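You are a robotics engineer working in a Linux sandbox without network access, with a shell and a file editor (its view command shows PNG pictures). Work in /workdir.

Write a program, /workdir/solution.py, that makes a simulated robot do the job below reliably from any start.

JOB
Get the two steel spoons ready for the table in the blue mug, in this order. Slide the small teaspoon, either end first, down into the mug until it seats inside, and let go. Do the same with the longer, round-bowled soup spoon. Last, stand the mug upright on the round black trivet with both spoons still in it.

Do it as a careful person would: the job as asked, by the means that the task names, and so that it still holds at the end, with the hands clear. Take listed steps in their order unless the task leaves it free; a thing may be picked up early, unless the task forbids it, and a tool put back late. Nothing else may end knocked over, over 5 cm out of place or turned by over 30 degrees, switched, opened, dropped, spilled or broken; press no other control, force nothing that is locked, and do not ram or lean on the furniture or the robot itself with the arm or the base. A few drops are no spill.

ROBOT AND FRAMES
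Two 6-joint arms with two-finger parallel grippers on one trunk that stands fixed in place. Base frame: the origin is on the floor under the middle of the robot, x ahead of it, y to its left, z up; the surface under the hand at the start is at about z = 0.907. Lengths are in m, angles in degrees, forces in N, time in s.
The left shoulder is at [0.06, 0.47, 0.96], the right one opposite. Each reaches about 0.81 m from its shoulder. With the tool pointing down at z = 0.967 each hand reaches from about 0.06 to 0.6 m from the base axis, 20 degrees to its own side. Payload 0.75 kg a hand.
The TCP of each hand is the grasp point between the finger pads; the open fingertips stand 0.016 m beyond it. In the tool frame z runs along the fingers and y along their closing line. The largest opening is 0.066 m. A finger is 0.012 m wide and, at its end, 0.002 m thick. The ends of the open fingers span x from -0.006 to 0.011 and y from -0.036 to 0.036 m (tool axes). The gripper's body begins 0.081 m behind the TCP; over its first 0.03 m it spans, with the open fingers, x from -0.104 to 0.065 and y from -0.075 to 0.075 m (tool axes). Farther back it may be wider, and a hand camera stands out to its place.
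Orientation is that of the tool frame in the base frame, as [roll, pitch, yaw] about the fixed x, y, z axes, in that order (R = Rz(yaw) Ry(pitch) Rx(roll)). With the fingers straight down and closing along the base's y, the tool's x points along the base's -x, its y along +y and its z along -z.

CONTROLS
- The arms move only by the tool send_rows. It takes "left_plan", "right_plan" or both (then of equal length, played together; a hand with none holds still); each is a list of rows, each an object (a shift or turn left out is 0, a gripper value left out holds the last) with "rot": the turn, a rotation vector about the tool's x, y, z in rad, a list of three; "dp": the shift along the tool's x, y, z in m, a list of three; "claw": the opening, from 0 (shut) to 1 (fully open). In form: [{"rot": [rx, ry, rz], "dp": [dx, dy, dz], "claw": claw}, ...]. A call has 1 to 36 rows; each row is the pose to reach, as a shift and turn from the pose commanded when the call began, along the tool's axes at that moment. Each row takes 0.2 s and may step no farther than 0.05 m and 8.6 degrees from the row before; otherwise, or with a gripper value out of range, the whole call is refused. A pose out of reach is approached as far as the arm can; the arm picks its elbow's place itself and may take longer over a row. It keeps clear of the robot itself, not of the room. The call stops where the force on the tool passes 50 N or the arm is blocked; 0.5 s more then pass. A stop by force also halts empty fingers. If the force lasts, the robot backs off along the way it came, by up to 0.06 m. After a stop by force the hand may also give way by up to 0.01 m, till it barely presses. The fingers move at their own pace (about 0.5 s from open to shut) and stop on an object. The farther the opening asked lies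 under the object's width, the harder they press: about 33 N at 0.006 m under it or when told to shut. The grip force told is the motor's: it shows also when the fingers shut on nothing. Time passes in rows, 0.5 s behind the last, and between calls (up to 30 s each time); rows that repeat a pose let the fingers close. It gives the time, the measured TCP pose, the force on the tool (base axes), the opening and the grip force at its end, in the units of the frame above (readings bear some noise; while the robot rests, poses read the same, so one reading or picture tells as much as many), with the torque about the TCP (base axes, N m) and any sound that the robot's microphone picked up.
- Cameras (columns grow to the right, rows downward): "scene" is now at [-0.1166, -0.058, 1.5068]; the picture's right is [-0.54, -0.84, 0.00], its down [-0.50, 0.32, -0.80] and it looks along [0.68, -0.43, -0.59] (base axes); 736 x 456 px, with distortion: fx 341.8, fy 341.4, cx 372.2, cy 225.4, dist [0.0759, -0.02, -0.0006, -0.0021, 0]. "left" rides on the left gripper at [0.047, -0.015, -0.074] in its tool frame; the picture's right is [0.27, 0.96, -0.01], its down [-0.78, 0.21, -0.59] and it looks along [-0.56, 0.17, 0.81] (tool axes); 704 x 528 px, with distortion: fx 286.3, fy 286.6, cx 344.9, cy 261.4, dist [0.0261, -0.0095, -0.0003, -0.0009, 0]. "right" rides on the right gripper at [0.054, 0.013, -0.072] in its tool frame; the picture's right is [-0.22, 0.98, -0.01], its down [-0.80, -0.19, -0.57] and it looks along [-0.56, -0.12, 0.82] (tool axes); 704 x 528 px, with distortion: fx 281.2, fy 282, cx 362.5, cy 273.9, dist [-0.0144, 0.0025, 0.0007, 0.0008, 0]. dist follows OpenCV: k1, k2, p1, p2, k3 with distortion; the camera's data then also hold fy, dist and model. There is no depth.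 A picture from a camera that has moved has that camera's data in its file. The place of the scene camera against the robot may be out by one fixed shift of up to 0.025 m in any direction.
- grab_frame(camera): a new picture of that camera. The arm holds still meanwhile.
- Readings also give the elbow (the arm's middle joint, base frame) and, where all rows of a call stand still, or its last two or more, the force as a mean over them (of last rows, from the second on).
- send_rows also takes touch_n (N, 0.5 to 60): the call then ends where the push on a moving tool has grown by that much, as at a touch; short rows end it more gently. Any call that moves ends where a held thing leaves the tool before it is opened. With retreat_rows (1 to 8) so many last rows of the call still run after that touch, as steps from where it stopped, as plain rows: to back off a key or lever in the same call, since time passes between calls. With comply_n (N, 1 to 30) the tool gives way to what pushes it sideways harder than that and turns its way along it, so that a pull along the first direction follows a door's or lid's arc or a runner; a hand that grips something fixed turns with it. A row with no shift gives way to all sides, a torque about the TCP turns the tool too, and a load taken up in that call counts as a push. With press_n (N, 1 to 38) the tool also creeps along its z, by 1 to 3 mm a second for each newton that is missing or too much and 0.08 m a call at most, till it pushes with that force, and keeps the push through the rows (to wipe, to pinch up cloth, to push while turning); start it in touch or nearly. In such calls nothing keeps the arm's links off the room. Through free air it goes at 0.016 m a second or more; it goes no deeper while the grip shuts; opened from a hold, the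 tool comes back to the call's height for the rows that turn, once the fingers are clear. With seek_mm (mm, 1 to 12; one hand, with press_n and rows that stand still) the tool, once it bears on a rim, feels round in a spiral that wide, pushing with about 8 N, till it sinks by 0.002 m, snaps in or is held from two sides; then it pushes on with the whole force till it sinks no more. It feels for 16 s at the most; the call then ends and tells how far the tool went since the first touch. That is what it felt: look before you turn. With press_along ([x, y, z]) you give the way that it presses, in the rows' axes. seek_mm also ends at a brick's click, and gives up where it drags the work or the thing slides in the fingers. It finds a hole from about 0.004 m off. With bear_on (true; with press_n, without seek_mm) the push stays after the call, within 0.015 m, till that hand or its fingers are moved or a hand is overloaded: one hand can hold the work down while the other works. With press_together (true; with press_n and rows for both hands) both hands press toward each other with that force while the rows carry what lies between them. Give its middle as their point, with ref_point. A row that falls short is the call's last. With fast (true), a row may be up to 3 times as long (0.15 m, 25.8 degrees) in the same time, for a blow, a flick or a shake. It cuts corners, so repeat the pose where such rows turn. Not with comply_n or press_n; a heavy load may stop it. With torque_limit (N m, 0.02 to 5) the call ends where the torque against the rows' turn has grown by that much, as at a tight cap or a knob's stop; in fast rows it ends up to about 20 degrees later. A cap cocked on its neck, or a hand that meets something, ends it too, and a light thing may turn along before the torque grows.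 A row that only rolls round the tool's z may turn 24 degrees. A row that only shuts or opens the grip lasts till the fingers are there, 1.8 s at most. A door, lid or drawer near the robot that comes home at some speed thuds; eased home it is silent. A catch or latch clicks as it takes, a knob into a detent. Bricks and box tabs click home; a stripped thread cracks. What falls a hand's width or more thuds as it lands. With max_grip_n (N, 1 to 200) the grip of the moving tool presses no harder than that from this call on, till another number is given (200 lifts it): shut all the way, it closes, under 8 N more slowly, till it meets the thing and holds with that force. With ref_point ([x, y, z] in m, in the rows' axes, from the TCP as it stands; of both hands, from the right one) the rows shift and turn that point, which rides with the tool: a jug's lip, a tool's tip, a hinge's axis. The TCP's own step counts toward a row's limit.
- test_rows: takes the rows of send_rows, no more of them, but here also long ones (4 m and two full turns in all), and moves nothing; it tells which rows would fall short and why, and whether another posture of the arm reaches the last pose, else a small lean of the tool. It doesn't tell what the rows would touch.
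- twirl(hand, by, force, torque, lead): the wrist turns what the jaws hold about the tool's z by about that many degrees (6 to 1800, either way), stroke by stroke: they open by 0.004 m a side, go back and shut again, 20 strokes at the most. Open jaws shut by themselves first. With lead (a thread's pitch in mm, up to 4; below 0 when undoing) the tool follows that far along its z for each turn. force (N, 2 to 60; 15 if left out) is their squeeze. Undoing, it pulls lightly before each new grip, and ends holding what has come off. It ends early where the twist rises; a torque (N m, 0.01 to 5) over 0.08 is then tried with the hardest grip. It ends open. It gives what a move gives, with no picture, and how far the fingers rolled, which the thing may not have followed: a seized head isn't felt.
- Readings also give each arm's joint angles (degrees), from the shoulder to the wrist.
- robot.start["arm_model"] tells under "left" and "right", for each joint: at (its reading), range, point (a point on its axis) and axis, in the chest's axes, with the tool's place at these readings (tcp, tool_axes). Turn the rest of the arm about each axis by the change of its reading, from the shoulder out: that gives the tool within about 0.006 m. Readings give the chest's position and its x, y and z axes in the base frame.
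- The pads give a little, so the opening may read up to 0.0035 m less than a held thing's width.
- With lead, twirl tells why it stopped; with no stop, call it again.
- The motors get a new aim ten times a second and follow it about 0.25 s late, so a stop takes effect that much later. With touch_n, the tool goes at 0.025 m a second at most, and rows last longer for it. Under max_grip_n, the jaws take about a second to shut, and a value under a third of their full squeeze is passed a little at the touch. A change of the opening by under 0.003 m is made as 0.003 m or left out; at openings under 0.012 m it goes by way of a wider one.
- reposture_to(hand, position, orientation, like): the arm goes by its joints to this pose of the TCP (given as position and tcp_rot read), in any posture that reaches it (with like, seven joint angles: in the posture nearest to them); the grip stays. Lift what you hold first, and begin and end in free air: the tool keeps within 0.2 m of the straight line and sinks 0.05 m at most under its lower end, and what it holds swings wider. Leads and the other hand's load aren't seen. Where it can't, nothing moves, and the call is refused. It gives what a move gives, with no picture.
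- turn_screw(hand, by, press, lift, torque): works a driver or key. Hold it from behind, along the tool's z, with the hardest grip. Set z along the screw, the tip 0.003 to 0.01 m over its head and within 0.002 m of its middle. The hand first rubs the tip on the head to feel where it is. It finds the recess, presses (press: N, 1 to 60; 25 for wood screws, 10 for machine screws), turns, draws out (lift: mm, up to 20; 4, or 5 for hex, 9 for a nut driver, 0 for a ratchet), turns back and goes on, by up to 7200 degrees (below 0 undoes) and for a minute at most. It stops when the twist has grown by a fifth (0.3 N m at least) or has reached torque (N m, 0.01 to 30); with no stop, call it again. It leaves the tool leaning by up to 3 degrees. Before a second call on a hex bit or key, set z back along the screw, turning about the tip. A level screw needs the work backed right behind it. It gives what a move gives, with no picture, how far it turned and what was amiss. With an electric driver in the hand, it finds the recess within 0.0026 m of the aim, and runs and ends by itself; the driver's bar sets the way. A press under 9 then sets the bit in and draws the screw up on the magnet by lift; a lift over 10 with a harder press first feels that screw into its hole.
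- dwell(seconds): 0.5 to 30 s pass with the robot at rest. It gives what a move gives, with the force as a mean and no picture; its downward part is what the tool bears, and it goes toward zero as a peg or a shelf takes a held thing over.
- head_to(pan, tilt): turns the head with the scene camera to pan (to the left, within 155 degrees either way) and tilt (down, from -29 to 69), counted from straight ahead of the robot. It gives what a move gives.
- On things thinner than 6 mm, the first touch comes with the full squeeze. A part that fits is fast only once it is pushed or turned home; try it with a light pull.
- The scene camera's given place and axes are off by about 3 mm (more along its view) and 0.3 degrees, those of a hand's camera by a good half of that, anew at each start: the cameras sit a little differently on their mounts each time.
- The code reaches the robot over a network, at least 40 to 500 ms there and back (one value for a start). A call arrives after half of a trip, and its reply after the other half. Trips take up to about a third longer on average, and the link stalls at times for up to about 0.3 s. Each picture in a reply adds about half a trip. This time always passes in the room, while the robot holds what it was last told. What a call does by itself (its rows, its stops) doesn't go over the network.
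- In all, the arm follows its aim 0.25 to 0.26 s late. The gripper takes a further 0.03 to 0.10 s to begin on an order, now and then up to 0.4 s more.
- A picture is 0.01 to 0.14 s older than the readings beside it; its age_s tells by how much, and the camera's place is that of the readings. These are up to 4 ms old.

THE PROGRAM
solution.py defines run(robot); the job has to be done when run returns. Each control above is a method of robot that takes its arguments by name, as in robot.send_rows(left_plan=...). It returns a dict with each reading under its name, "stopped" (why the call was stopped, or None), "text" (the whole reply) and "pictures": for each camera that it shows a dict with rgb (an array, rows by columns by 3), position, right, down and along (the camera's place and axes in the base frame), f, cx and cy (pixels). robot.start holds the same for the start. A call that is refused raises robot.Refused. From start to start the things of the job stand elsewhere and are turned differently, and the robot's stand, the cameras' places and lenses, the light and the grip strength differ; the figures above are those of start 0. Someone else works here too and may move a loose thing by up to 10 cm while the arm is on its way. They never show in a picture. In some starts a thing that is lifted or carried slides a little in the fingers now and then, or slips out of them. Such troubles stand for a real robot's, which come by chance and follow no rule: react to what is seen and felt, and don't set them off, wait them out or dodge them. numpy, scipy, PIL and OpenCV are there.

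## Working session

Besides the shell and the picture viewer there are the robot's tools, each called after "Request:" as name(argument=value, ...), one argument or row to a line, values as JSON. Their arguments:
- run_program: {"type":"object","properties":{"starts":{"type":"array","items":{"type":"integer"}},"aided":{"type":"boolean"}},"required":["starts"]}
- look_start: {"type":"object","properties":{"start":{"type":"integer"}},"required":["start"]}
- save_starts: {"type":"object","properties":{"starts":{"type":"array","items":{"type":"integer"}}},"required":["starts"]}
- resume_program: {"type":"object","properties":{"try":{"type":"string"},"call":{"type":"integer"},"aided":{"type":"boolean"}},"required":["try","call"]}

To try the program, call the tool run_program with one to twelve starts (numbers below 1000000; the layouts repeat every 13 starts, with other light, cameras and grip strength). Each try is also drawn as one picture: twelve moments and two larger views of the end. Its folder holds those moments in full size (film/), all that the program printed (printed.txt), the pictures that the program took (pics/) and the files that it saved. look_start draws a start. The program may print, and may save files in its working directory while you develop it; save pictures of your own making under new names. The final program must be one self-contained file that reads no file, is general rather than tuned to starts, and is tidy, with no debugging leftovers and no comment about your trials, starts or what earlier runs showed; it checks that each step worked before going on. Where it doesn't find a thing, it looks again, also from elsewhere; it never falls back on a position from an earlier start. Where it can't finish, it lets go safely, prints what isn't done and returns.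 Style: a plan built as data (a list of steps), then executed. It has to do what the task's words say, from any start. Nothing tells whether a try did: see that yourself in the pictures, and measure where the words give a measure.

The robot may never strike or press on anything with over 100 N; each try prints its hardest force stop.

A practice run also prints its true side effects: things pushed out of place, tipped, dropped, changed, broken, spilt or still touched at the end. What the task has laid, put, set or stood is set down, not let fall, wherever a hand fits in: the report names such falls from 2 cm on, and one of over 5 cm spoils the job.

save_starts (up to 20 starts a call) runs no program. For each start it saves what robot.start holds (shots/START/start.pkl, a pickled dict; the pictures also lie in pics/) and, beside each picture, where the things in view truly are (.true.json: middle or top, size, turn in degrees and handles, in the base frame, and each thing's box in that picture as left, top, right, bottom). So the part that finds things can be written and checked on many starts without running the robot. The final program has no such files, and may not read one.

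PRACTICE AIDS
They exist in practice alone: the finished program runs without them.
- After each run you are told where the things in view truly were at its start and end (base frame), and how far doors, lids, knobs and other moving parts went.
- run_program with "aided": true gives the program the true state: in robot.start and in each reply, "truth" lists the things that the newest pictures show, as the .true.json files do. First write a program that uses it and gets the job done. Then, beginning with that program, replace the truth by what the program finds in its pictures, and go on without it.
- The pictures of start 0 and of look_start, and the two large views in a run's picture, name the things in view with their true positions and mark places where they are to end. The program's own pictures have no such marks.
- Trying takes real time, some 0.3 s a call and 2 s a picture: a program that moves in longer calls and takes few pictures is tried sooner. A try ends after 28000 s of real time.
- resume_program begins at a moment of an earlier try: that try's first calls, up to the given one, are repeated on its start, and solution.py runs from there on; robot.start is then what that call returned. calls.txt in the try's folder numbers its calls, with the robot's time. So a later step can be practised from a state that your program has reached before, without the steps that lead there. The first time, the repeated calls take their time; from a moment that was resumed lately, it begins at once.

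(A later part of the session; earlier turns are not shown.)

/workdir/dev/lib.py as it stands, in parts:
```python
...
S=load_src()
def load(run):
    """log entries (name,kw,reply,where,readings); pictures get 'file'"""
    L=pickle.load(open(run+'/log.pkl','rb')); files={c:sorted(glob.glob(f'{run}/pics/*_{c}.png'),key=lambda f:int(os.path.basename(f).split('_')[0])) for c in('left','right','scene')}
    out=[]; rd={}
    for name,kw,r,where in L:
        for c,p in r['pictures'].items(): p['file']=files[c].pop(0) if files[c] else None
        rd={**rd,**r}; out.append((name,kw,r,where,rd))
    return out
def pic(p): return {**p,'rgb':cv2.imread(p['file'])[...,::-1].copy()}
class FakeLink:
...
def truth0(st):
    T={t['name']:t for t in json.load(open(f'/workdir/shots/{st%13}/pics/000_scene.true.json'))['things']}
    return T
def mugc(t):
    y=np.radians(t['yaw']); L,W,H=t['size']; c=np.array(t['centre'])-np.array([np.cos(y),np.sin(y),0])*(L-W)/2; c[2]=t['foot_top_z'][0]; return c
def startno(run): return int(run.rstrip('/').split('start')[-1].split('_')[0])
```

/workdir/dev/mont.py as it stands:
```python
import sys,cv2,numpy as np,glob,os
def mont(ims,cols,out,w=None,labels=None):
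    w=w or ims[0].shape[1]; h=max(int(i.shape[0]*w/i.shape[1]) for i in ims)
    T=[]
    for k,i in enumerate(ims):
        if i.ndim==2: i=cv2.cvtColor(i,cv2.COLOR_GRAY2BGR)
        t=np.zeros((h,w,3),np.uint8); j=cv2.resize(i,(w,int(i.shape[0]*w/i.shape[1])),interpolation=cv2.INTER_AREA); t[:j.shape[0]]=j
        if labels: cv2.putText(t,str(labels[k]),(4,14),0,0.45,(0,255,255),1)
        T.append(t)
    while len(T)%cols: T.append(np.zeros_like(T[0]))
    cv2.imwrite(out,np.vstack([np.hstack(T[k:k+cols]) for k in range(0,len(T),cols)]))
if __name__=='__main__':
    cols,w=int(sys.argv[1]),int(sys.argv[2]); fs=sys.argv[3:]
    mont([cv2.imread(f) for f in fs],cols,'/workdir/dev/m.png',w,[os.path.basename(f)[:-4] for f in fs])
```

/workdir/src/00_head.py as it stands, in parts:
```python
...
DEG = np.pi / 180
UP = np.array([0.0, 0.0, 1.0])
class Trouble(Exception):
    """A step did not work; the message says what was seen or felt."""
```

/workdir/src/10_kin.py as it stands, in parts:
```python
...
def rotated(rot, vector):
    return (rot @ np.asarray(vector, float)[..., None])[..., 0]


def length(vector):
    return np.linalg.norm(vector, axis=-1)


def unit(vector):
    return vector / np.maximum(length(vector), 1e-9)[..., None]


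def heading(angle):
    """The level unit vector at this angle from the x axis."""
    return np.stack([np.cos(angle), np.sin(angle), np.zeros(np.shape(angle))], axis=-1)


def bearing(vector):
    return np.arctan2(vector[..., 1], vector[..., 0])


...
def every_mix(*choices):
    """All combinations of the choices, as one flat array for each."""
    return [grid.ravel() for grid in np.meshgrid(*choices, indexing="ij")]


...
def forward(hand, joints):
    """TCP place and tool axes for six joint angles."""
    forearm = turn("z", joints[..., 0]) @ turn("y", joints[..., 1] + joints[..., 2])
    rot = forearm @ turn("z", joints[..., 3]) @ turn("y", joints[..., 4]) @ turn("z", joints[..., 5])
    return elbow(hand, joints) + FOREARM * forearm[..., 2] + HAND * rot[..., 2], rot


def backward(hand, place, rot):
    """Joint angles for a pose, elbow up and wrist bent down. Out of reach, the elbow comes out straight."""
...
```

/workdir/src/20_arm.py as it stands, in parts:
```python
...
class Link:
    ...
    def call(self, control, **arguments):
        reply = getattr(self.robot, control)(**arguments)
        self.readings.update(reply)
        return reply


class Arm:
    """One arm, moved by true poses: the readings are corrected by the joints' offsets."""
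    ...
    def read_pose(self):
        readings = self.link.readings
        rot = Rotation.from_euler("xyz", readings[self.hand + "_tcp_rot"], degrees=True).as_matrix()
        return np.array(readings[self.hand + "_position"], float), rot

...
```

Request:
run_program(
  starts=[13,2,16,4,5,6,7,8,9,10,11,12],
  aided=true,
)

```text
start 13: the program ran to its end; ended at 80 s after 59 calls; force stops 0; side effects: none; picture: runs/010_start13/film.png
truly, at the start (base frame, m): teaspoon middle [0.541, -0.224, 0.913], turned 103.0 degrees; mug middle [0.378, -0.178, 0.952], turned 133.0 degrees; soup spoon middle [0.324, -0.43, 0.916], turned 81.0 degrees; trivet middle [0.574, -0.476, 0.915], turned -106.0 degrees
truly, at the end (base frame, m): teaspoon middle [0.541, -0.224, 0.913], turned 103.0 degrees; mug middle [0.378, -0.178, 0.952], turned 133.0 degrees; soup spoon middle [0.324, -0.43, 0.916], turned 81.0 degrees; trivet middle [0.574, -0.476, 0.915], turned -106.0 degrees
truly, parts that move: dial turns from 0 (shut) to 355 (open) degrees: 0 at the start, 0 to 0 on the way, 0 at the end

start 2: the program ran to its end; ended at 104 s after 59 calls; force stops 0; side effects: none; picture: runs/010_start2/film.png
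truly, at the start (base frame, m): teaspoon middle [0.456, 0.247, 0.918], turned -26.0 degrees; mug middle [0.543, 0.098, 0.96], turned 107.0 degrees; soup spoon middle [0.401, -0.292, 0.92], turned 122.0 degrees; trivet middle [0.584, -0.141, 0.92], turned -87.0 degrees; lid middle [0.639, 0.249, 1.005], turned -32.0 degrees
truly, at the end (base frame, m): teaspoon middle [0.456, 0.247, 0.918], turned -26.0 degrees; mug middle [0.543, 0.098, 0.96], turned 107.0 degrees; soup spoon middle [0.401, -0.292, 0.92], turned 122.0 degrees; trivet middle [0.584, -0.141, 0.92], turned -87.0 degrees

start 16: the program ran to its end; ended at 86 s after 59 calls; force stops 0; side effects: none; picture: runs/010_start16/film.png
truly, at the start (base frame, m): teaspoon middle [0.5, 0.267, 0.909], turned 180.0 degrees; mug middle [0.493, 0.09, 0.953], turned 50.0 degrees; soup spoon middle [0.542, -0.234, 0.911], turned -13.0 degrees; trivet middle [0.645, -0.079, 0.912], turned -83.0 degrees; pepper mill middle [0.619, -0.419, 0.992], turned 43.0 degrees; juice glass middle [0.689, -0.508, 0.947], turned -134.0 degrees
truly, at the end (base frame, m): teaspoon middle [0.5, 0.267, 0.909], turned 180.0 degrees; mug middle [0.493, 0.09, 0.953], turned 50.0 degrees; soup spoon middle [0.542, -0.234, 0.911], turned -13.0 degrees; trivet middle [0.645, -0.079, 0.912], turned -83.0 degrees; pepper mill middle [0.619, -0.419, 0.992], turned 43.0 degrees

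start 4: the program ran to its end; ended at 84 s after 59 calls; force stops 0; side effects: none; picture: runs/010_start4/film.png
truly, at the start (base frame, m): teaspoon middle [0.438, 0.152, 0.914], turned -85.0 degrees; mug middle [0.342, -0.096, 0.956], turned -177.0 degrees; soup spoon middle [0.334, -0.38, 0.916], turned 99.0 degrees; trivet middle [0.545, -0.342, 0.917], turned 1.0 degrees; squash bottle cap middle [0.341, -0.625, 1.131], turned -123.0 degrees; squash bottle middle [0.341, -0.625, 1.021], turned -123.0 degrees
truly, at the end (base frame, m): teaspoon middle [0.438, 0.152, 0.914], turned -85.0 degrees; mug middle [0.342, -0.096, 0.956], turned -177.0 degrees; soup spoon middle [0.334, -0.38, 0.916], turned 99.0 degrees; trivet middle [0.545, -0.342, 0.917], turned 1.0 degrees; squash bottle cap middle [0.341, -0.625, 1.131], turned -123.0 degrees; squash bottle middle [0.341, -0.625, 1.021], turned -123.0 degrees

start 5: the program ran to its end; ended at 83 s after 59 calls; force stops 0; side effects: none; picture: runs/010_start5/film.png
truly, at the start (base frame, m): teaspoon middle [0.658, 0.042, 0.917], turned 80.0 degrees; mug middle [0.478, -0.062, 0.956], turned 179.0 degrees; soup spoon middle [0.391, -0.286, 0.919], turned 145.0 degrees; trivet middle [0.644, -0.231, 0.918], turned 67.0 degrees; box grater middle [0.534, -0.544, 1.027], turned 32.0 degrees
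truly, at the end (base frame, m): teaspoon middle [0.658, 0.042, 0.917], turned 80.0 degrees; mug middle [0.478, -0.062, 0.956], turned 179.0 degrees; soup spoon middle [0.391, -0.286, 0.919], turned 145.0 degrees; trivet middle [0.644, -0.231, 0.918], turned 67.0 degrees; box grater middle [0.534, -0.544, 1.027], turned 32.0 degrees

start 6: the program ran to its end; ended at 80 s after 59 calls; force stops 0; side effects: none; picture: runs/010_start6/film.png
truly, at the start (base frame, m): teaspoon middle [0.558, 0.144, 0.91], turned -142.0 degrees; mug middle [0.383, 0.115, 0.948], turned 88.0 degrees; soup spoon middle [0.492, -0.194, 0.912], turned 82.0 degrees; trivet middle [0.646, -0.083, 0.912], turned 0.0 degrees
truly, at the end (base frame, m): teaspoon middle [0.558, 0.144, 0.91], turned -142.0 degrees; mug middle [0.383, 0.115, 0.948], turned 88.0 degrees; soup spoon middle [0.492, -0.194, 0.912], turned 82.0 degrees; trivet middle [0.646, -0.083, 0.912], turned 0.0 degrees; lid middle [0.6, 0.346, 0.998], turned 93.0 degrees

start 7: the program ran to its end; ended at 82 s after 59 calls; force stops 0; side effects: none; picture: runs/010_start7/film.png
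truly, at the start (base frame, m): teaspoon middle [0.466, 0.247, 0.924], turned 145.0 degrees; mug middle [0.437, -0.056, 0.969], turned 40.0 degrees; soup spoon middle [0.43, -0.272, 0.926], turned 91.0 degrees; trivet middle [0.649, -0.102, 0.927], turned 85.0 degrees; juice glass middle [0.602, -0.593, 0.956], turned -60.0 degrees; top drawer unit drawer middle [0.538, -0.417, 0.786], slid to 0.0 (shut 0.0, open 0.492)
truly, at the end (base frame, m): teaspoon middle [0.466, 0.247, 0.924], turned 145.0 degrees; mug middle [0.437, -0.056, 0.969], turned 40.0 degrees; soup spoon middle [0.43, -0.272, 0.926], turned 91.0 degrees; trivet middle [0.649, -0.102, 0.927], turned 85.0 degrees
truly, parts that move: top drawer unit drawer slides from 0 (shut) to 492 (open) mm: 0 at the start, 0 to 0 on the way, 0 at the end

start 8: the program ran to its end; ended at 85 s after 59 calls; force stops 0; side effects: none; picture: runs/010_start8/film.png
truly, at the start (base frame, m): teaspoon middle [0.551, 0.129, 0.917], turned 83.0 degrees; mug middle [0.406, 0.001, 0.959], turned -112.0 degrees; soup spoon middle [0.346, -0.188, 0.919], turned 73.0 degrees; trivet middle [0.597, -0.179, 0.919], turned -79.0 degrees
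truly, at the end (base frame, m): teaspoon middle [0.551, 0.129, 0.917], turned 83.0 degrees; mug middle [0.406, 0.001, 0.959], turned -112.0 degrees; soup spoon middle [0.346, -0.188, 0.919], turned 73.0 degrees; trivet middle [0.597, -0.179, 0.919], turned -79.0 degrees

start 9: the program ran to its end; ended at 92 s after 59 calls; force stops 0; side effects: none; picture: runs/010_start9/film.png
truly, at the start (base frame, m): teaspoon middle [0.372, 0.072, 0.91], turned -4.0 degrees; mug middle [0.547, 0.081, 0.948], turned 161.0 degrees; soup spoon middle [0.341, -0.113, 0.912], turned 156.0 degrees; trivet middle [0.559, -0.159, 0.911], turned -12.0 degrees; lid middle [0.7, 0.222, 1.13], turned 55.0 degrees
truly, at the end (base frame, m): teaspoon middle [0.372, 0.072, 0.91], turned -4.0 degrees; mug middle [0.547, 0.081, 0.948], turned 161.0 degrees; soup spoon middle [0.341, -0.113, 0.912], turned 156.0 degrees; trivet middle [0.559, -0.159, 0.911], turned -12.0 degrees

start 10: the program ran to its end; ended at 107 s after 59 calls; force stops 0; side effects: none; picture: runs/010_start10/film.png
truly, at the start (base frame, m): teaspoon middle [0.519, 0.135, 0.925], turned -115.0 degrees; mug middle [0.373, 0.035, 0.963], turned -165.0 degrees; soup spoon middle [0.391, -0.218, 0.927], turned -118.0 degrees; trivet middle [0.576, -0.096, 0.927], turned 86.0 degrees; lid middle [0.648, 0.313, 1.013], turned -174.0 degrees; spice jar middle [0.648, 0.313, 0.968], turned -174.0 degrees
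truly, at the end (base frame, m): teaspoon middle [0.519, 0.135, 0.925], turned -115.0 degrees; mug middle [0.373, 0.035, 0.963], turned -165.0 degrees; soup spoon middle [0.391, -0.218, 0.927], turned -118.0 degrees; trivet middle [0.576, -0.096, 0.927], turned 86.0 degrees; lid middle [0.624, -0.327, 1.013], turned 28.0 degrees; juice glass middle [0.567, -0.497, 0.959], turned -117.0 degrees; lid middle [0.648, 0.313, 1.013], turned -174.0 degrees

start 11: the program ran to its end; ended at 82 s after 59 calls; force stops 0; side effects: none; picture: runs/010_start11/film.png
truly, at the start (base frame, m): teaspoon middle [0.353, 0.086, 0.926], turned 154.0 degrees; mug middle [0.574, 0.022, 0.969], turned 129.0 degrees; soup spoon middle [0.489, -0.365, 0.929], turned -31.0 degrees; trivet middle [0.598, -0.194, 0.928], turned 0.0 degrees
truly, at the end (base frame, m): teaspoon middle [0.353, 0.086, 0.926], turned 154.0 degrees; mug middle [0.574, 0.022, 0.969], turned 129.0 degrees; soup spoon middle [0.489, -0.365, 0.929], turned -31.0 degrees; trivet middle [0.598, -0.194, 0.928], turned 0.0 degrees

start 12: the program ran to its end; ended at 103 s after 59 calls; force stops 0; side effects: none; picture: runs/010_start12/film.png
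truly, at the start (base frame, m): teaspoon middle [0.638, 0.215, 0.925], turned 134.0 degrees; mug middle [0.435, 0.082, 0.969], turned 112.0 degrees; soup spoon middle [0.392, -0.161, 0.927], turned -90.0 degrees; trivet middle [0.612, -0.124, 0.928], turned -19.0 degrees; bag of flour middle [0.603, -0.383, 1.013], turned 120.0 degrees; juice glass middle [0.619, -0.518, 0.963], turned -54.0 degrees
truly, at the end (base frame, m): teaspoon middle [0.638, 0.215, 0.925], turned 134.0 degrees; mug middle [0.435, 0.082, 0.969], turned 112.0 degrees; soup spoon middle [0.392, -0.161, 0.927], turned -90.0 degrees; trivet middle [0.612, -0.124, 0.928], turned -19.0 degrees; bag of flour middle [0.603, -0.383, 1.013], turned 120.0 degrees
```

```bash
cd /workdir && cat > src/30_view.py <<'EOF'
# ---------------------------------------------------------------------------------------------- pictures

class View:
    """A picture with its camera's lens, place and axes, and a mask of what the robot's fingers leave free."""

    def __init__(self, picture):
        self.rgb = np.asarray(picture["rgb"], np.float32)
        self.grey = self.rgb.mean(axis=2)
        self.place = np.array(picture["position"], float)
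        self.axes = np.column_stack([picture["right"], picture["down"], picture["along"]])
        self.focal = np.array([picture["f"], picture.get("fy", picture["f"])], float)
        self.middle = np.array([picture["cx"], picture["cy"]], float)
        self.distortion = np.array(picture.get("dist", np.zeros(5)), float)
        self.free = np.ones(self.grey.shape, np.float32)

    def pixels(self, points):
        """Where points show in the picture; those behind the camera land far outside it."""
        local = (points - self.place) @ self.axes
        x, y = np.moveaxis(np.clip(local[..., :2] / np.maximum(local[..., 2:], 1e-6), -20, 20), -1, 0)
        k1, k2, p1, p2, k3 = self.distortion
        square = np.minimum(x * x + y * y, 3.5)
        radial = 1 + square * (k1 + square * (k2 + square * k3)) + 2 * (p1 * y + p2 * x)
        return np.stack([x * radial + p2 * square, y * radial + p1 * square], axis=-1) * self.focal + self.middle

    def local_rays(self, pixels):
        """Unit rays through pixels, in the camera's own axes."""
        lens = np.array([[self.focal[0], 0, self.middle[0]], [0, self.focal[1], self.middle[1]], [0, 0, 1]])
        flat = cv2.undistortPoints(np.array(pixels, float).reshape(-1, 1, 2), lens, self.distortion)[:, 0]
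        return unit(np.column_stack([flat, np.ones(len(flat))]))

    def on_level(self, pixels, z):
        """The points at height z that show at these pixels."""
        rays = self.local_rays(pixels) @ self.axes.T
        return self.place + rays * ((z - self.place[2]) / np.minimum(rays[:, 2:], -1e-3))

    def at(self, image, points):
        """The values of an image of this view where the points show."""
        return sampled(image, self.pixels(points))

    def sees(self, points):
        return self.at(self.free, points) > 0.99

    def pixel_size(self, point):
        return length(point - self.place) / self.focal[0]


def sampled(image, pixels):
    """Interpolated values of an image at an array of pixels; zero outside it."""
    flat = pixels.reshape(-1, 2).astype(np.float32)
    rows = np.resize(flat, (len(flat) // 1024 + 1, 1024, 2))
    values = cv2.remap(image, rows, None, cv2.INTER_LINEAR)
    return values.reshape((-1,) + image.shape[2:])[:len(flat)].reshape(pixels.shape[:-1] + image.shape[2:])


def blurred(image, sigma):
    return cv2.GaussianBlur(image.astype(np.float32), (0, 0), sigma)


def disc(radius):
    size = 2 * int(round(radius)) + 1
    return cv2.getStructuringElement(cv2.MORPH_ELLIPSE, (size, size))


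def level_grid(low, high, cell, z):
    """Points of a level grid between two corners, indexed by x, then y."""
    x, y = np.meshgrid(np.arange(low[0], high[0], cell), np.arange(low[1], high[1], cell), indexing="ij")
    return np.stack([x, y, np.full(x.shape, z)], axis=-1)


class HandCamera:
    """The camera on an arm's gripper."""

    FINGER_HULL = np.array([[0.008, -0.001, 0.018], [-0.007, -0.001, 0.018], [0.008, 0.004, 0.018], [0.026, -0.001, -0.045],
                            [-0.03, -0.001, -0.066], [0.028, 0.03, -0.045], [0.028, 0.12, -0.045], [-0.03, 0.12, -0.066]])

    def __init__(self, arm):
        self.arm = arm
        view = View(arm.link.robot.start["pictures"][arm.hand])
        place, rot = arm.read_pose()
        self.mount_place, self.mount_axes = (view.place - place) @ rot, rot.T @ view.axes

    def pose(self, joints):
        place, rot = forward(self.arm.hand, joints)
        return place + rot @ self.mount_place, rot @ self.mount_axes

    def look(self):
        return self.view_of(self.arm.link.call("grab_frame", camera=self.arm.hand)["pictures"][self.arm.hand])

    def view_of(self, picture):
        view = View(picture)
        rot = view.axes @ self.mount_axes.T
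        place = view.place - rot @ self.mount_place
        view.read_joints = backward(self.arm.hand, place, rot)
        for side in (-1, 1):
            hull = (self.FINGER_HULL + [0, self.arm.opening / 2, 0]) * [1, side, 1]
            cv2.fillConvexPoly(view.free, cv2.convexHull(view.pixels(place + hull @ rot.T).astype(np.int32)), 0)
        view.place, view.axes = self.pose(view.read_joints + self.arm.offsets)
        return view

    def calibrate(self, views):
        """Find the joints' offsets with which the rays to features seen in two views meet, and correct the views."""
        first, second, rays_first, rays_second = shared_features(views)
        if len(set(zip(first, second))) < len(views):
            raise Trouble(f"the {self.arm.hand} camera's pictures have too little in common to calibrate the arm")
        read = np.array([view.read_joints for view in views])
        usual_offsets = np.array([0.3, 1.0, 1.0, 2.0, 2.0, 5.0]) * DEG
        usual_play = np.r_[[0.0015] * 3, [0.2 * DEG] * 3]

        def poses(unknowns):
            places, axes = self.pose(read + unknowns[:6] * usual_offsets)
            play = unknowns[6:].reshape(-1, 6) * usual_play
            return places + play[:, :3], Rotation.from_rotvec(play[:, 3:]).as_matrix() @ axes

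        def misfit(unknowns, noise):
            places, axes = poses(unknowns)
            base = unit(places[second] - places[first])
            ray_a, ray_b = rotated(axes[first], rays_first), rotated(axes[second], rays_second)
            across_a, across_b = np.cross(base, ray_a), np.cross(base, ray_b)
            gap = (across_a * ray_b).sum(axis=1) / np.hypot(length(across_a), length(across_b)) / noise
            return np.r_[tempered(gap), unknowns]

        unknowns = np.zeros(6 + 6 * len(views))
        for noise in (0.03, 0.01, 0.003):
            unknowns = least_squares(misfit, unknowns, args=(noise,), max_nfev=12).x
        self.arm.offsets = unknowns[:6] * usual_offsets
        for view, place, axes in zip(views, *poses(unknowns)):
            view.place, view.axes = place, axes


def tempered(misfit):
    """Misfits scaled so that least squares gives little weight to those well over one."""
    return np.sign(misfit) * np.sqrt(np.log1p(misfit**2))


def shared_features(views):
    """Features matched between pairs of views: both views' numbers and both local rays of each."""
    sift, matcher = cv2.SIFT_create(1200, contrastThreshold=0.02, enable_precise_upscale=True), cv2.BFMatcher()
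    found = []
    for view in views:
        evened = (255 * (view.grey / 255)**0.7).astype(np.uint8)
        spots, marks = sift.detectAndCompute(evened, cv2.erode(view.free.astype(np.uint8), disc(6)))
        found.append((view.local_rays([spot.pt for spot in spots]), np.sqrt(marks)) if len(spots) > 10 else None)
    rows = [np.zeros((0, 8))]
    for i, j in combinations([k for k, features in enumerate(found) if features], 2):
        pairs = [(best.queryIdx, best.trainIdx) for best, other in matcher.knnMatch(found[i][1], found[j][1], k=2)
                 if best.distance < 0.78 * other.distance]
        if len(pairs) < 12:
            continue
        ray_a, ray_b = found[i][0][[a for a, _ in pairs]], found[j][0][[b for _, b in pairs]]
        _, agree = cv2.findEssentialMat(ray_a[:, :2] / ray_a[:, 2:], ray_b[:, :2] / ray_b[:, 2:], np.eye(3),
                                        cv2.RANSAC, 0.999, 0.005)
        if agree is not None and agree.sum() >= 12:
            rows.append(np.column_stack([np.full(len(pairs), i), np.full(len(pairs), j), ray_a, ray_b])[agree[:, 0] > 0])
    rows = np.vstack(rows)
    return rows[:, 0].astype(int), rows[:, 1].astype(int), rows[:, 2:5], rows[:, 5:]


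EOF
cat > dev/t_cal.py <<'EOF'
from lib import *
import time
RUNS=sorted(glob.glob('/workdir/runs/009_*')+glob.glob('/workdir/runs/010_*'),key=lambda r:startno(r)%13)
def survey(run):
    L=load(run); out={}
    link=FakeLink(L[0][4]); link.robot=types.SimpleNamespace(start={'pictures':{c:pic(p) for c,p in L[0][2]['pictures'].items()}})
    for h in('left','right'):
        link.readings=L[0][4]
        arm=S.Arm(link,h); cam=S.HandCamera(arm)
        V=[cam.view_of(pic(r['pictures'][h])) for n,k,r,w,rd in L if h in r['pictures']]
        f=f'{run}/cal_{h}.pkl'
        if os.path.exists(f) and __name__!='__main__':
            arm.offsets,P=pickle.load(open(f,'rb'))
            for v,(a,b) in zip(V,P): v.place,v.axes=a,b
        else:
            t=time.time(); cam.calibrate(V); pickle.dump((arm.offsets,[(v.place,v.axes) for v in V]),open(f,'wb'))
            print(startno(run),h,np.degrees(arm.offsets).round(1),round(time.time()-t,1),end='  ' if h=='left' else '\n')
        out[h]=V
    out['scene']=[S.View(pic(r['pictures']['scene'])) for n,k,r,w,rd in L if 'scene' in r['pictures']]
    return out
if __name__=='__main__':
    ims=[]
    for run in RUNS:
        o=survey(run); c=mugc(truth0(startno(run))['mug'])+[0,0,0.05]
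        for h,k in(('left',1),('right',5),('scene',1)):
            v=o[h][k]; u=v.pixels(c); r=0.085/v.pixel_size(c)
            im=cv2.warpAffine(v.rgb[...,::-1]*(0.6+0.4*v.free[...,None]),np.array([[r/75,0,u[0]-r],[0,r/75,u[1]-r]]),(150,150),flags=cv2.WARP_INVERSE_MAP|cv2.INTER_CUBIC)
            ims.append(im.clip(0,255).astype(np.uint8))
    mont(ims,9,'/workdir/dev/m.png')
EOF
cd dev && python3 t_cal.py
```

```text
13 left [ 0.  -0.1 -0.1  1.   1.8  0.6] 3.6  13 right [ 0.   0.5  0.  -2.7  0.3  0.3] 6.3
1 left [ 0.  -0.5  0.4  3.9  2.7  3.3] 5.2  1 right [0.  0.3 0.2 1.9 2.1 0.3] 4.6
2 left [ 0.  -0.2  0.3  2.2  0.6  2.3] 4.1  2 right [-0.   0.2 -0.   2.9 -0.1  1.9] 4.3
16 left [-0.   1.  -0.3  1.8 -1.9 -1.1] 3.9  16 right [-0.   0.2  0.6 -0.8  0.6  2.7] 3.4
4 left [-0.   0.   0.  -0.3  1.6 -1.1] 3.9  4 right [-0.  -0.4 -0.1 -0.6  1.3 -2.8] 3.8
5 left [ 0.   0.2 -0.1 -2.1  1.6 -0.3] 3.6  5 right [-0.   0.5  0.6 -3.4 -0.7  2. ] 4.4
6 left [-0.   0.   0.1 -2.5 -1.7 -0.9] 4.2  6 right [-0.   0.1  0.1 -1.   1.4  0.1] 3.1
7 left [-0.   0.1  0.3 -2.1  0.3  2.5] 3.1  7 right [ 0.  -0.6  0.6  0.4  0.6 -4.6] 2.8
8 left [-0.   0.2 -0.3 -3.3 -0.9  3. ] 3.6  8 right [-0.  -0.4  0.2 -4.1  0.4  0.3] 3.2
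9 left [ 0.  -0.4  1.  -2.5 -0.6 -0.9] 3.6  9 right [-0.  -0.2 -0.2 -0.4 -1.7  0.6] 3.0
10 left [ 0.   0.4  0.1  1.1  0.3 -1.7] 3.0  10 right [ 0.   0.1  0.1  1.3  0.3 -1.2] 3.5
11 left [ 0.   1.  -0.4  0.8  0.6 -2.4] 4.4  11 right [-0.   0.1  0.3 -0.1 -1.  -2.8] 3.2
12 left [ 0.   0.5 -0.2  0.1  1.8 -0.2] 4.2  12 right [ 0.  -0.5  0.   1.9 -1.  -0.1] 3.9
```

View /workdir/dev/m.png

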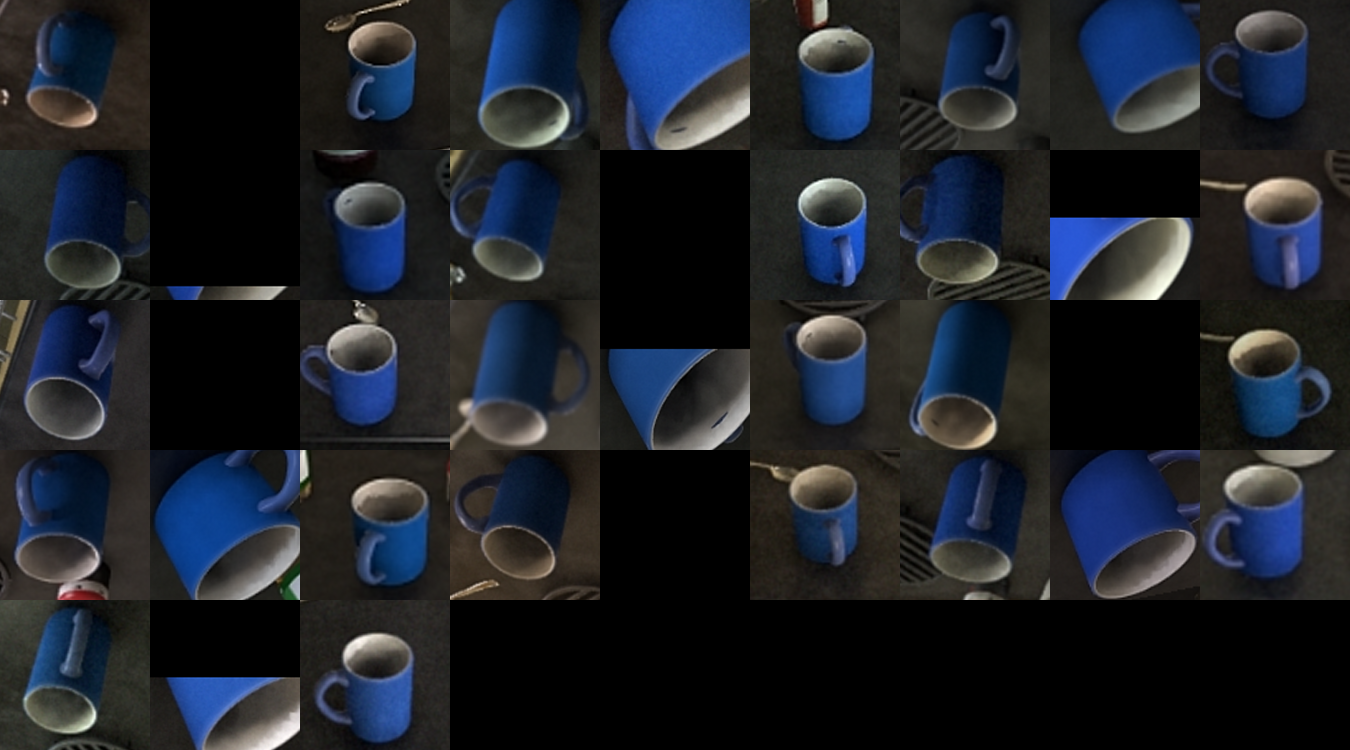

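```bash
cd /workdir && cat > src/40_mug.py <<'EOF'
# ---------------------------------------------------------------------------------------------- finding the mug

WORK_LOW, WORK_HIGH = np.array([0.18, -0.85]), np.array([0.92, 0.85])


@dataclass
class Mug:
    foot: np.ndarray
    radius: float = 0.039
    height: float = 0.096
    handle: float = None

    WALL = 0.005
    FLOOR = 0.009

    @property
    def mouth(self):
        return self.foot + self.height * UP


def blueness(view):
    """From 0 to 1: how much each pixel looks like blue glaze."""
    red, _, blue = cv2.split(blurred(view.rgb, 0.8))
    return np.clip(((blue - red) / (blue + red + 15) - 0.12) / 0.3, 0, 1)


def seen_mean(values, seen, unseen=0.0):
    """The mean along the last axis of what is seen; it goes toward `unseen` where hardly anything is."""
    prior = 0.05 * values.shape[-1]
    return ((values * seen).sum(axis=-1) + prior * unseen) / (seen.sum(axis=-1) + prior)


def find_mug(view, like, low=WORK_LOW, high=WORK_HIGH):
    """The mug between two corners, as a blue wall under a pale mouth; `like` gives its size and level."""
    feet = level_grid(low, high, 0.008, like.foot[2]).reshape(-1, 1, 3)
    facing = bearing(view.place - feet)
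    angles, levels = every_mix(np.linspace(-1, 1, 7), np.linspace(0.15, 0.88, 5))
    wall = feet + like.radius * heading(facing + angles) + (like.height * levels)[:, None] * UP
    mouth = feet + like.height * UP + 0.7 * like.radius * heading(np.arange(10) * np.pi / 5)
    angles, levels = every_mix([-np.pi / 2, np.pi / 2], np.linspace(0.1, 0.9, 5))
    beside = feet + 1.3 * like.radius * heading(facing + angles) + (like.height * levels)[:, None] * UP
    blue = blueness(view)
    in_wall, in_mouth, in_beside = (seen_mean(view.at(blue, part), view.sees(part), unseen)
                                    for part, unseen in ((wall, 0), (mouth, 0.3), (beside, 0.3)))
    score = in_wall - in_mouth - 0.5 * in_beside
    if score.max() < 0.4:
        return None
    return replace(like, foot=feet[score.argmax(), 0])


def mug_outline(mug, view):
    """Points on the rim, the flanks and the foot as the view shows them, with the outline's direction at each."""
    to_camera = view.place - mug.foot
    facing, half = bearing(to_camera), np.arccos(min(mug.radius / length(to_camera[:2]), 1))
    round_rim = np.arange(40) * np.pi / 20
    flanks, levels = every_mix([-1, 1], np.linspace(0.15, 0.85, 8))
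    round_foot = facing + half * np.linspace(-0.75, 0.75, 12)
    points = np.vstack([mug.mouth - 0.001 * UP + (mug.radius - 0.0005) * heading(round_rim),
                        mug.foot + mug.radius * heading(facing + flanks * half) + (mug.height * levels)[:, None] * UP,
                        mug.foot + 0.004 * UP + (mug.radius - 0.001) * heading(round_foot)])
    along = np.vstack([heading(round_rim + np.pi / 2), flanks[:, None] * UP, heading(round_foot + np.pi / 2)])
    return points, along, np.arange(len(points)) < len(round_rim)


def mug_edges(mug, view, reach):
    """The picture's edge nearest to each outline point: its pixel, its normal and whether there is one."""
    points, along, on_rim = mug_outline(mug, view)
    pixels = view.pixels(points)
    normals = unit(view.pixels(points + 0.001 * along) - pixels)[:, ::-1] * [-1, 1]
    span = max(reach / view.pixel_size(mug.mouth), 2.5)
    steps = np.arange(-span, span + 0.1, 0.25)
    across = pixels[:, None] + steps[:, None] * normals[:, None]
    colours = sampled(view.rgb, across)
    profile = np.where(on_rim[:, None], colours[..., 0], colours[..., 2] - colours[..., 0])
    drop = -4 * ndimage.gaussian_filter1d(profile, 3, axis=1, order=1, mode="nearest")
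    best = (drop * (1 - 0.4 * (steps / span)**2)).argmax(axis=1)
    rows = np.arange(len(points))
    return across[rows, best], normals, (drop[rows, best] > 2.5) & (sampled(view.free, across).min(axis=1) > 0.99)


def fit_mug(views, mug, level_doubt=0.0001, size_doubt=0.0001):
    """The mug whose outline best matches the views, or None if too little of it does."""
    first = np.r_[mug.foot, mug.radius, mug.height]
    doubt = np.array([0.03, 0.03, level_doubt, size_doubt / 2, size_doubt])

    def shaped(unknowns):
        values = first + unknowns * doubt
        return replace(mug, foot=values[:3], radius=values[3], height=values[4])

    def gaps(unknowns, edges):
        return np.concatenate([((view.pixels(mug_outline(shaped(unknowns), view)[0]) - pixels) * normals).sum(axis=1)[found]
                               * min(view.pixel_size(mug.mouth), 0.0015)
                               for view, (pixels, normals, found) in zip(views, edges)])

    unknowns = np.zeros(5)
    for reach in (0.016, 0.01, 0.006, 0.004):
        edges = [mug_edges(shaped(unknowns), view, reach) for view in views]
        unknowns = least_squares(lambda x: np.r_[tempered(gaps(x, edges) / (reach / 3)), 0.7 * x], unknowns, max_nfev=8).x
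    matching = abs(gaps(unknowns, edges)) < 0.002
    return shaped(unknowns) if matching.sum() >= 24 and matching.mean() > 0.55 else None


def find_handle(view, mug):
    """How well each of 72 directions of the mug's handle explains the blue beside the mug's body."""
    arc = np.linspace(-1.1, 1.1, 11)
    points = (mug.foot + heading(np.arange(72) * 5 * DEG)[:, None] * (mug.radius * (1 + 0.83 * np.cos(arc)))[:, None]
              + (mug.height * (0.55 + 0.33 * np.sin(arc)))[:, None] * UP)
    beside = view.free.copy()
    body = mug_outline(replace(mug, radius=mug.radius + 0.004), view)[0]
    cv2.fillConvexPoly(beside, cv2.convexHull(view.pixels(body).astype(np.int32)), 0)
    red, _, blue = cv2.split(blurred(view.rgb, 0.8))
    tint = view.at((blue - red) / (blue + red + 15), points)
    shown = view.at(beside, points) > 0.99
    if not shown.any():
        return np.zeros(72)
    return (np.clip((tint - np.median(tint[shown]) - 0.1) / 0.1, -1, 1) * shown).sum(axis=1)


EOF
cat > dev/t_mug.py <<'EOF'
from t_cal import *
E=[]
for run in RUNS:
    o=survey(run); T=truth0(startno(run))['mug']; c=mugc(T); line=f'{startno(run):2d}'
    for h in('scene','left','right'):
        V=o[h] if h!='scene' else o[h][1:2]
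        t=time.time()
        m=S.find_mug(V[-1],S.Mug(np.array([0,0,0.907]))) if h=='scene' else m0
        if h!='scene':
            c0=[S.find_mug(v,m0,m0.foot[:2]-0.07,m0.foot[:2]+0.07) for v in V]; V=[v for v,k in zip(V,c0) if k]
            m=S.replace(m0,foot=np.median([k.foot for k in c0 if k],axis=0))
        m=S.fit_mug(V,m,0.015 if h!='scene' else 1e-4,0.008)
        if h=='scene': m0=m
        if m is None: line+=' None'; continue
        hs=sum(S.find_handle(v,m) for v in V)
        e=np.r_[m.foot-c,m.radius-T['size'][1]/2,m.mouth[2]-T['foot_top_z'][1]]*1000
        if h!='scene': E.append(e)
        line+=f' | {len(V)} '+' '.join(f'{x:5.1f}' for x in e)+f' h{(hs.argmax()*5-T["yaw"]+180)%360-180:4.0f}'
    print(line)
print(np.mean(E,0),np.std(E,0))
ims=[]
for run in RUNS[:12]:
    v=survey(run)['scene'][1]; c=mugc(truth0(startno(run))['mug'])
    g=S.level_grid([0.2,c[1]-0.55],[0.8,c[1]+0.35],0.0018,0.92); im=v.at(v.rgb,g)[::-1,::-1,::-1]
    ims.append((255*(im/255)**0.6).astype(np.uint8))
mont(ims,3,'/workdir/dev/m.png')
EOF
cd dev && python3 t_mug.py
```

```text
13 | 1   6.7 -10.5  -0.0   0.5  -0.9 h  -3 | 7  -6.3   7.1   4.0   0.8   4.9 h   7 | 5   1.9  -6.0  -6.5   0.6  -4.5 h   2
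 1 | 1 -10.3 -14.6  -4.0   1.1  -5.3 h-139 | 9  -3.6  11.1   7.0   0.8   6.5 h   6 | 8 -11.5   6.9  -6.6   0.9  -4.7 h  -4
 2 | 1  24.2   6.1  -4.0   0.9  -3.9 h  -2 | 9   2.6   7.1  -1.1   1.0   0.1 h  -2 | 9  -8.1  14.1  -6.6   0.6  -4.6 h   8
16 | 1 -25.9   1.7   5.0   0.0   1.0 h   5 | 8  11.3   5.5  -7.1   0.3  -5.3 h   0 | 7  -4.5  -5.3   0.2  -0.1  -0.2 h -20
 4 | 1 -11.2  -7.0  -0.0   0.9  -0.3 h   7 | 6  -7.2  -2.3  -2.8   0.9  -0.8 h   7 | 4  -4.5   3.2   0.0   1.0   2.4 h  -8
 5 | 1  -9.7  -9.4  -2.0   1.3  -2.7 h -29 | 9 -12.4  -9.6  -3.2   0.9  -2.2 h   1 | 7   4.4 -17.6   0.6  -0.2  -0.2 h   6
 6 | 1   1.1  13.9   4.0   0.3   1.2 h  -3 | 7  -0.7  -7.0  -2.6   0.1  -1.1 h  -3 | 5  -0.8   0.2  -0.6   0.9  -1.0 h 142
 7 | 1  13.7 -10.2 -10.0   1.3 -10.0 h   5 | 7  -7.7  -3.1   1.2   0.5   1.3 h   0 | 7  -4.6  -0.7   2.4  -0.2   2.7 h-175
 8 | 1  -9.2   8.9  -3.0   1.2  -4.3 h  -8 | 8  -4.9 -11.2  -2.1   0.5  -0.8 h  -3 | 5   8.3 -17.0  10.1  -0.7   9.6 h   7
 9 | 1 -14.0 -18.1   5.0   0.6   4.5 h  54 | 10 -10.5  -7.2  -0.2   0.4   0.4 h   4 | 9   9.6   1.5   0.2   1.1   1.6 h  -6
10 | 1  30.3   1.6 -11.0   1.8  -9.4 h  10 | 6   0.0   3.3  -1.2   0.2   0.2 h   0 | 5  -6.4   0.4   2.6   0.5   3.5 h  -5
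11 | 1  20.2  11.8 -12.0   1.6 -11.7 h  -4 | 9   1.3   2.1  -6.8   0.9  -5.8 h  -4 | 9   0.4  -2.4  -2.0  -0.1  -2.1 h  -4
12 | 1  -9.9  -4.3 -12.0   1.8 -11.7 h  -2 | 9  -6.8  -1.4  -1.8   0.8  -0.1 h  -2 | 6  -4.6   1.3   6.5  -0.1   6.7 h   8
[-2.508 -1.038 -0.639  0.469  0.246] [6.138 7.598 4.295 0.467 3.772]
```

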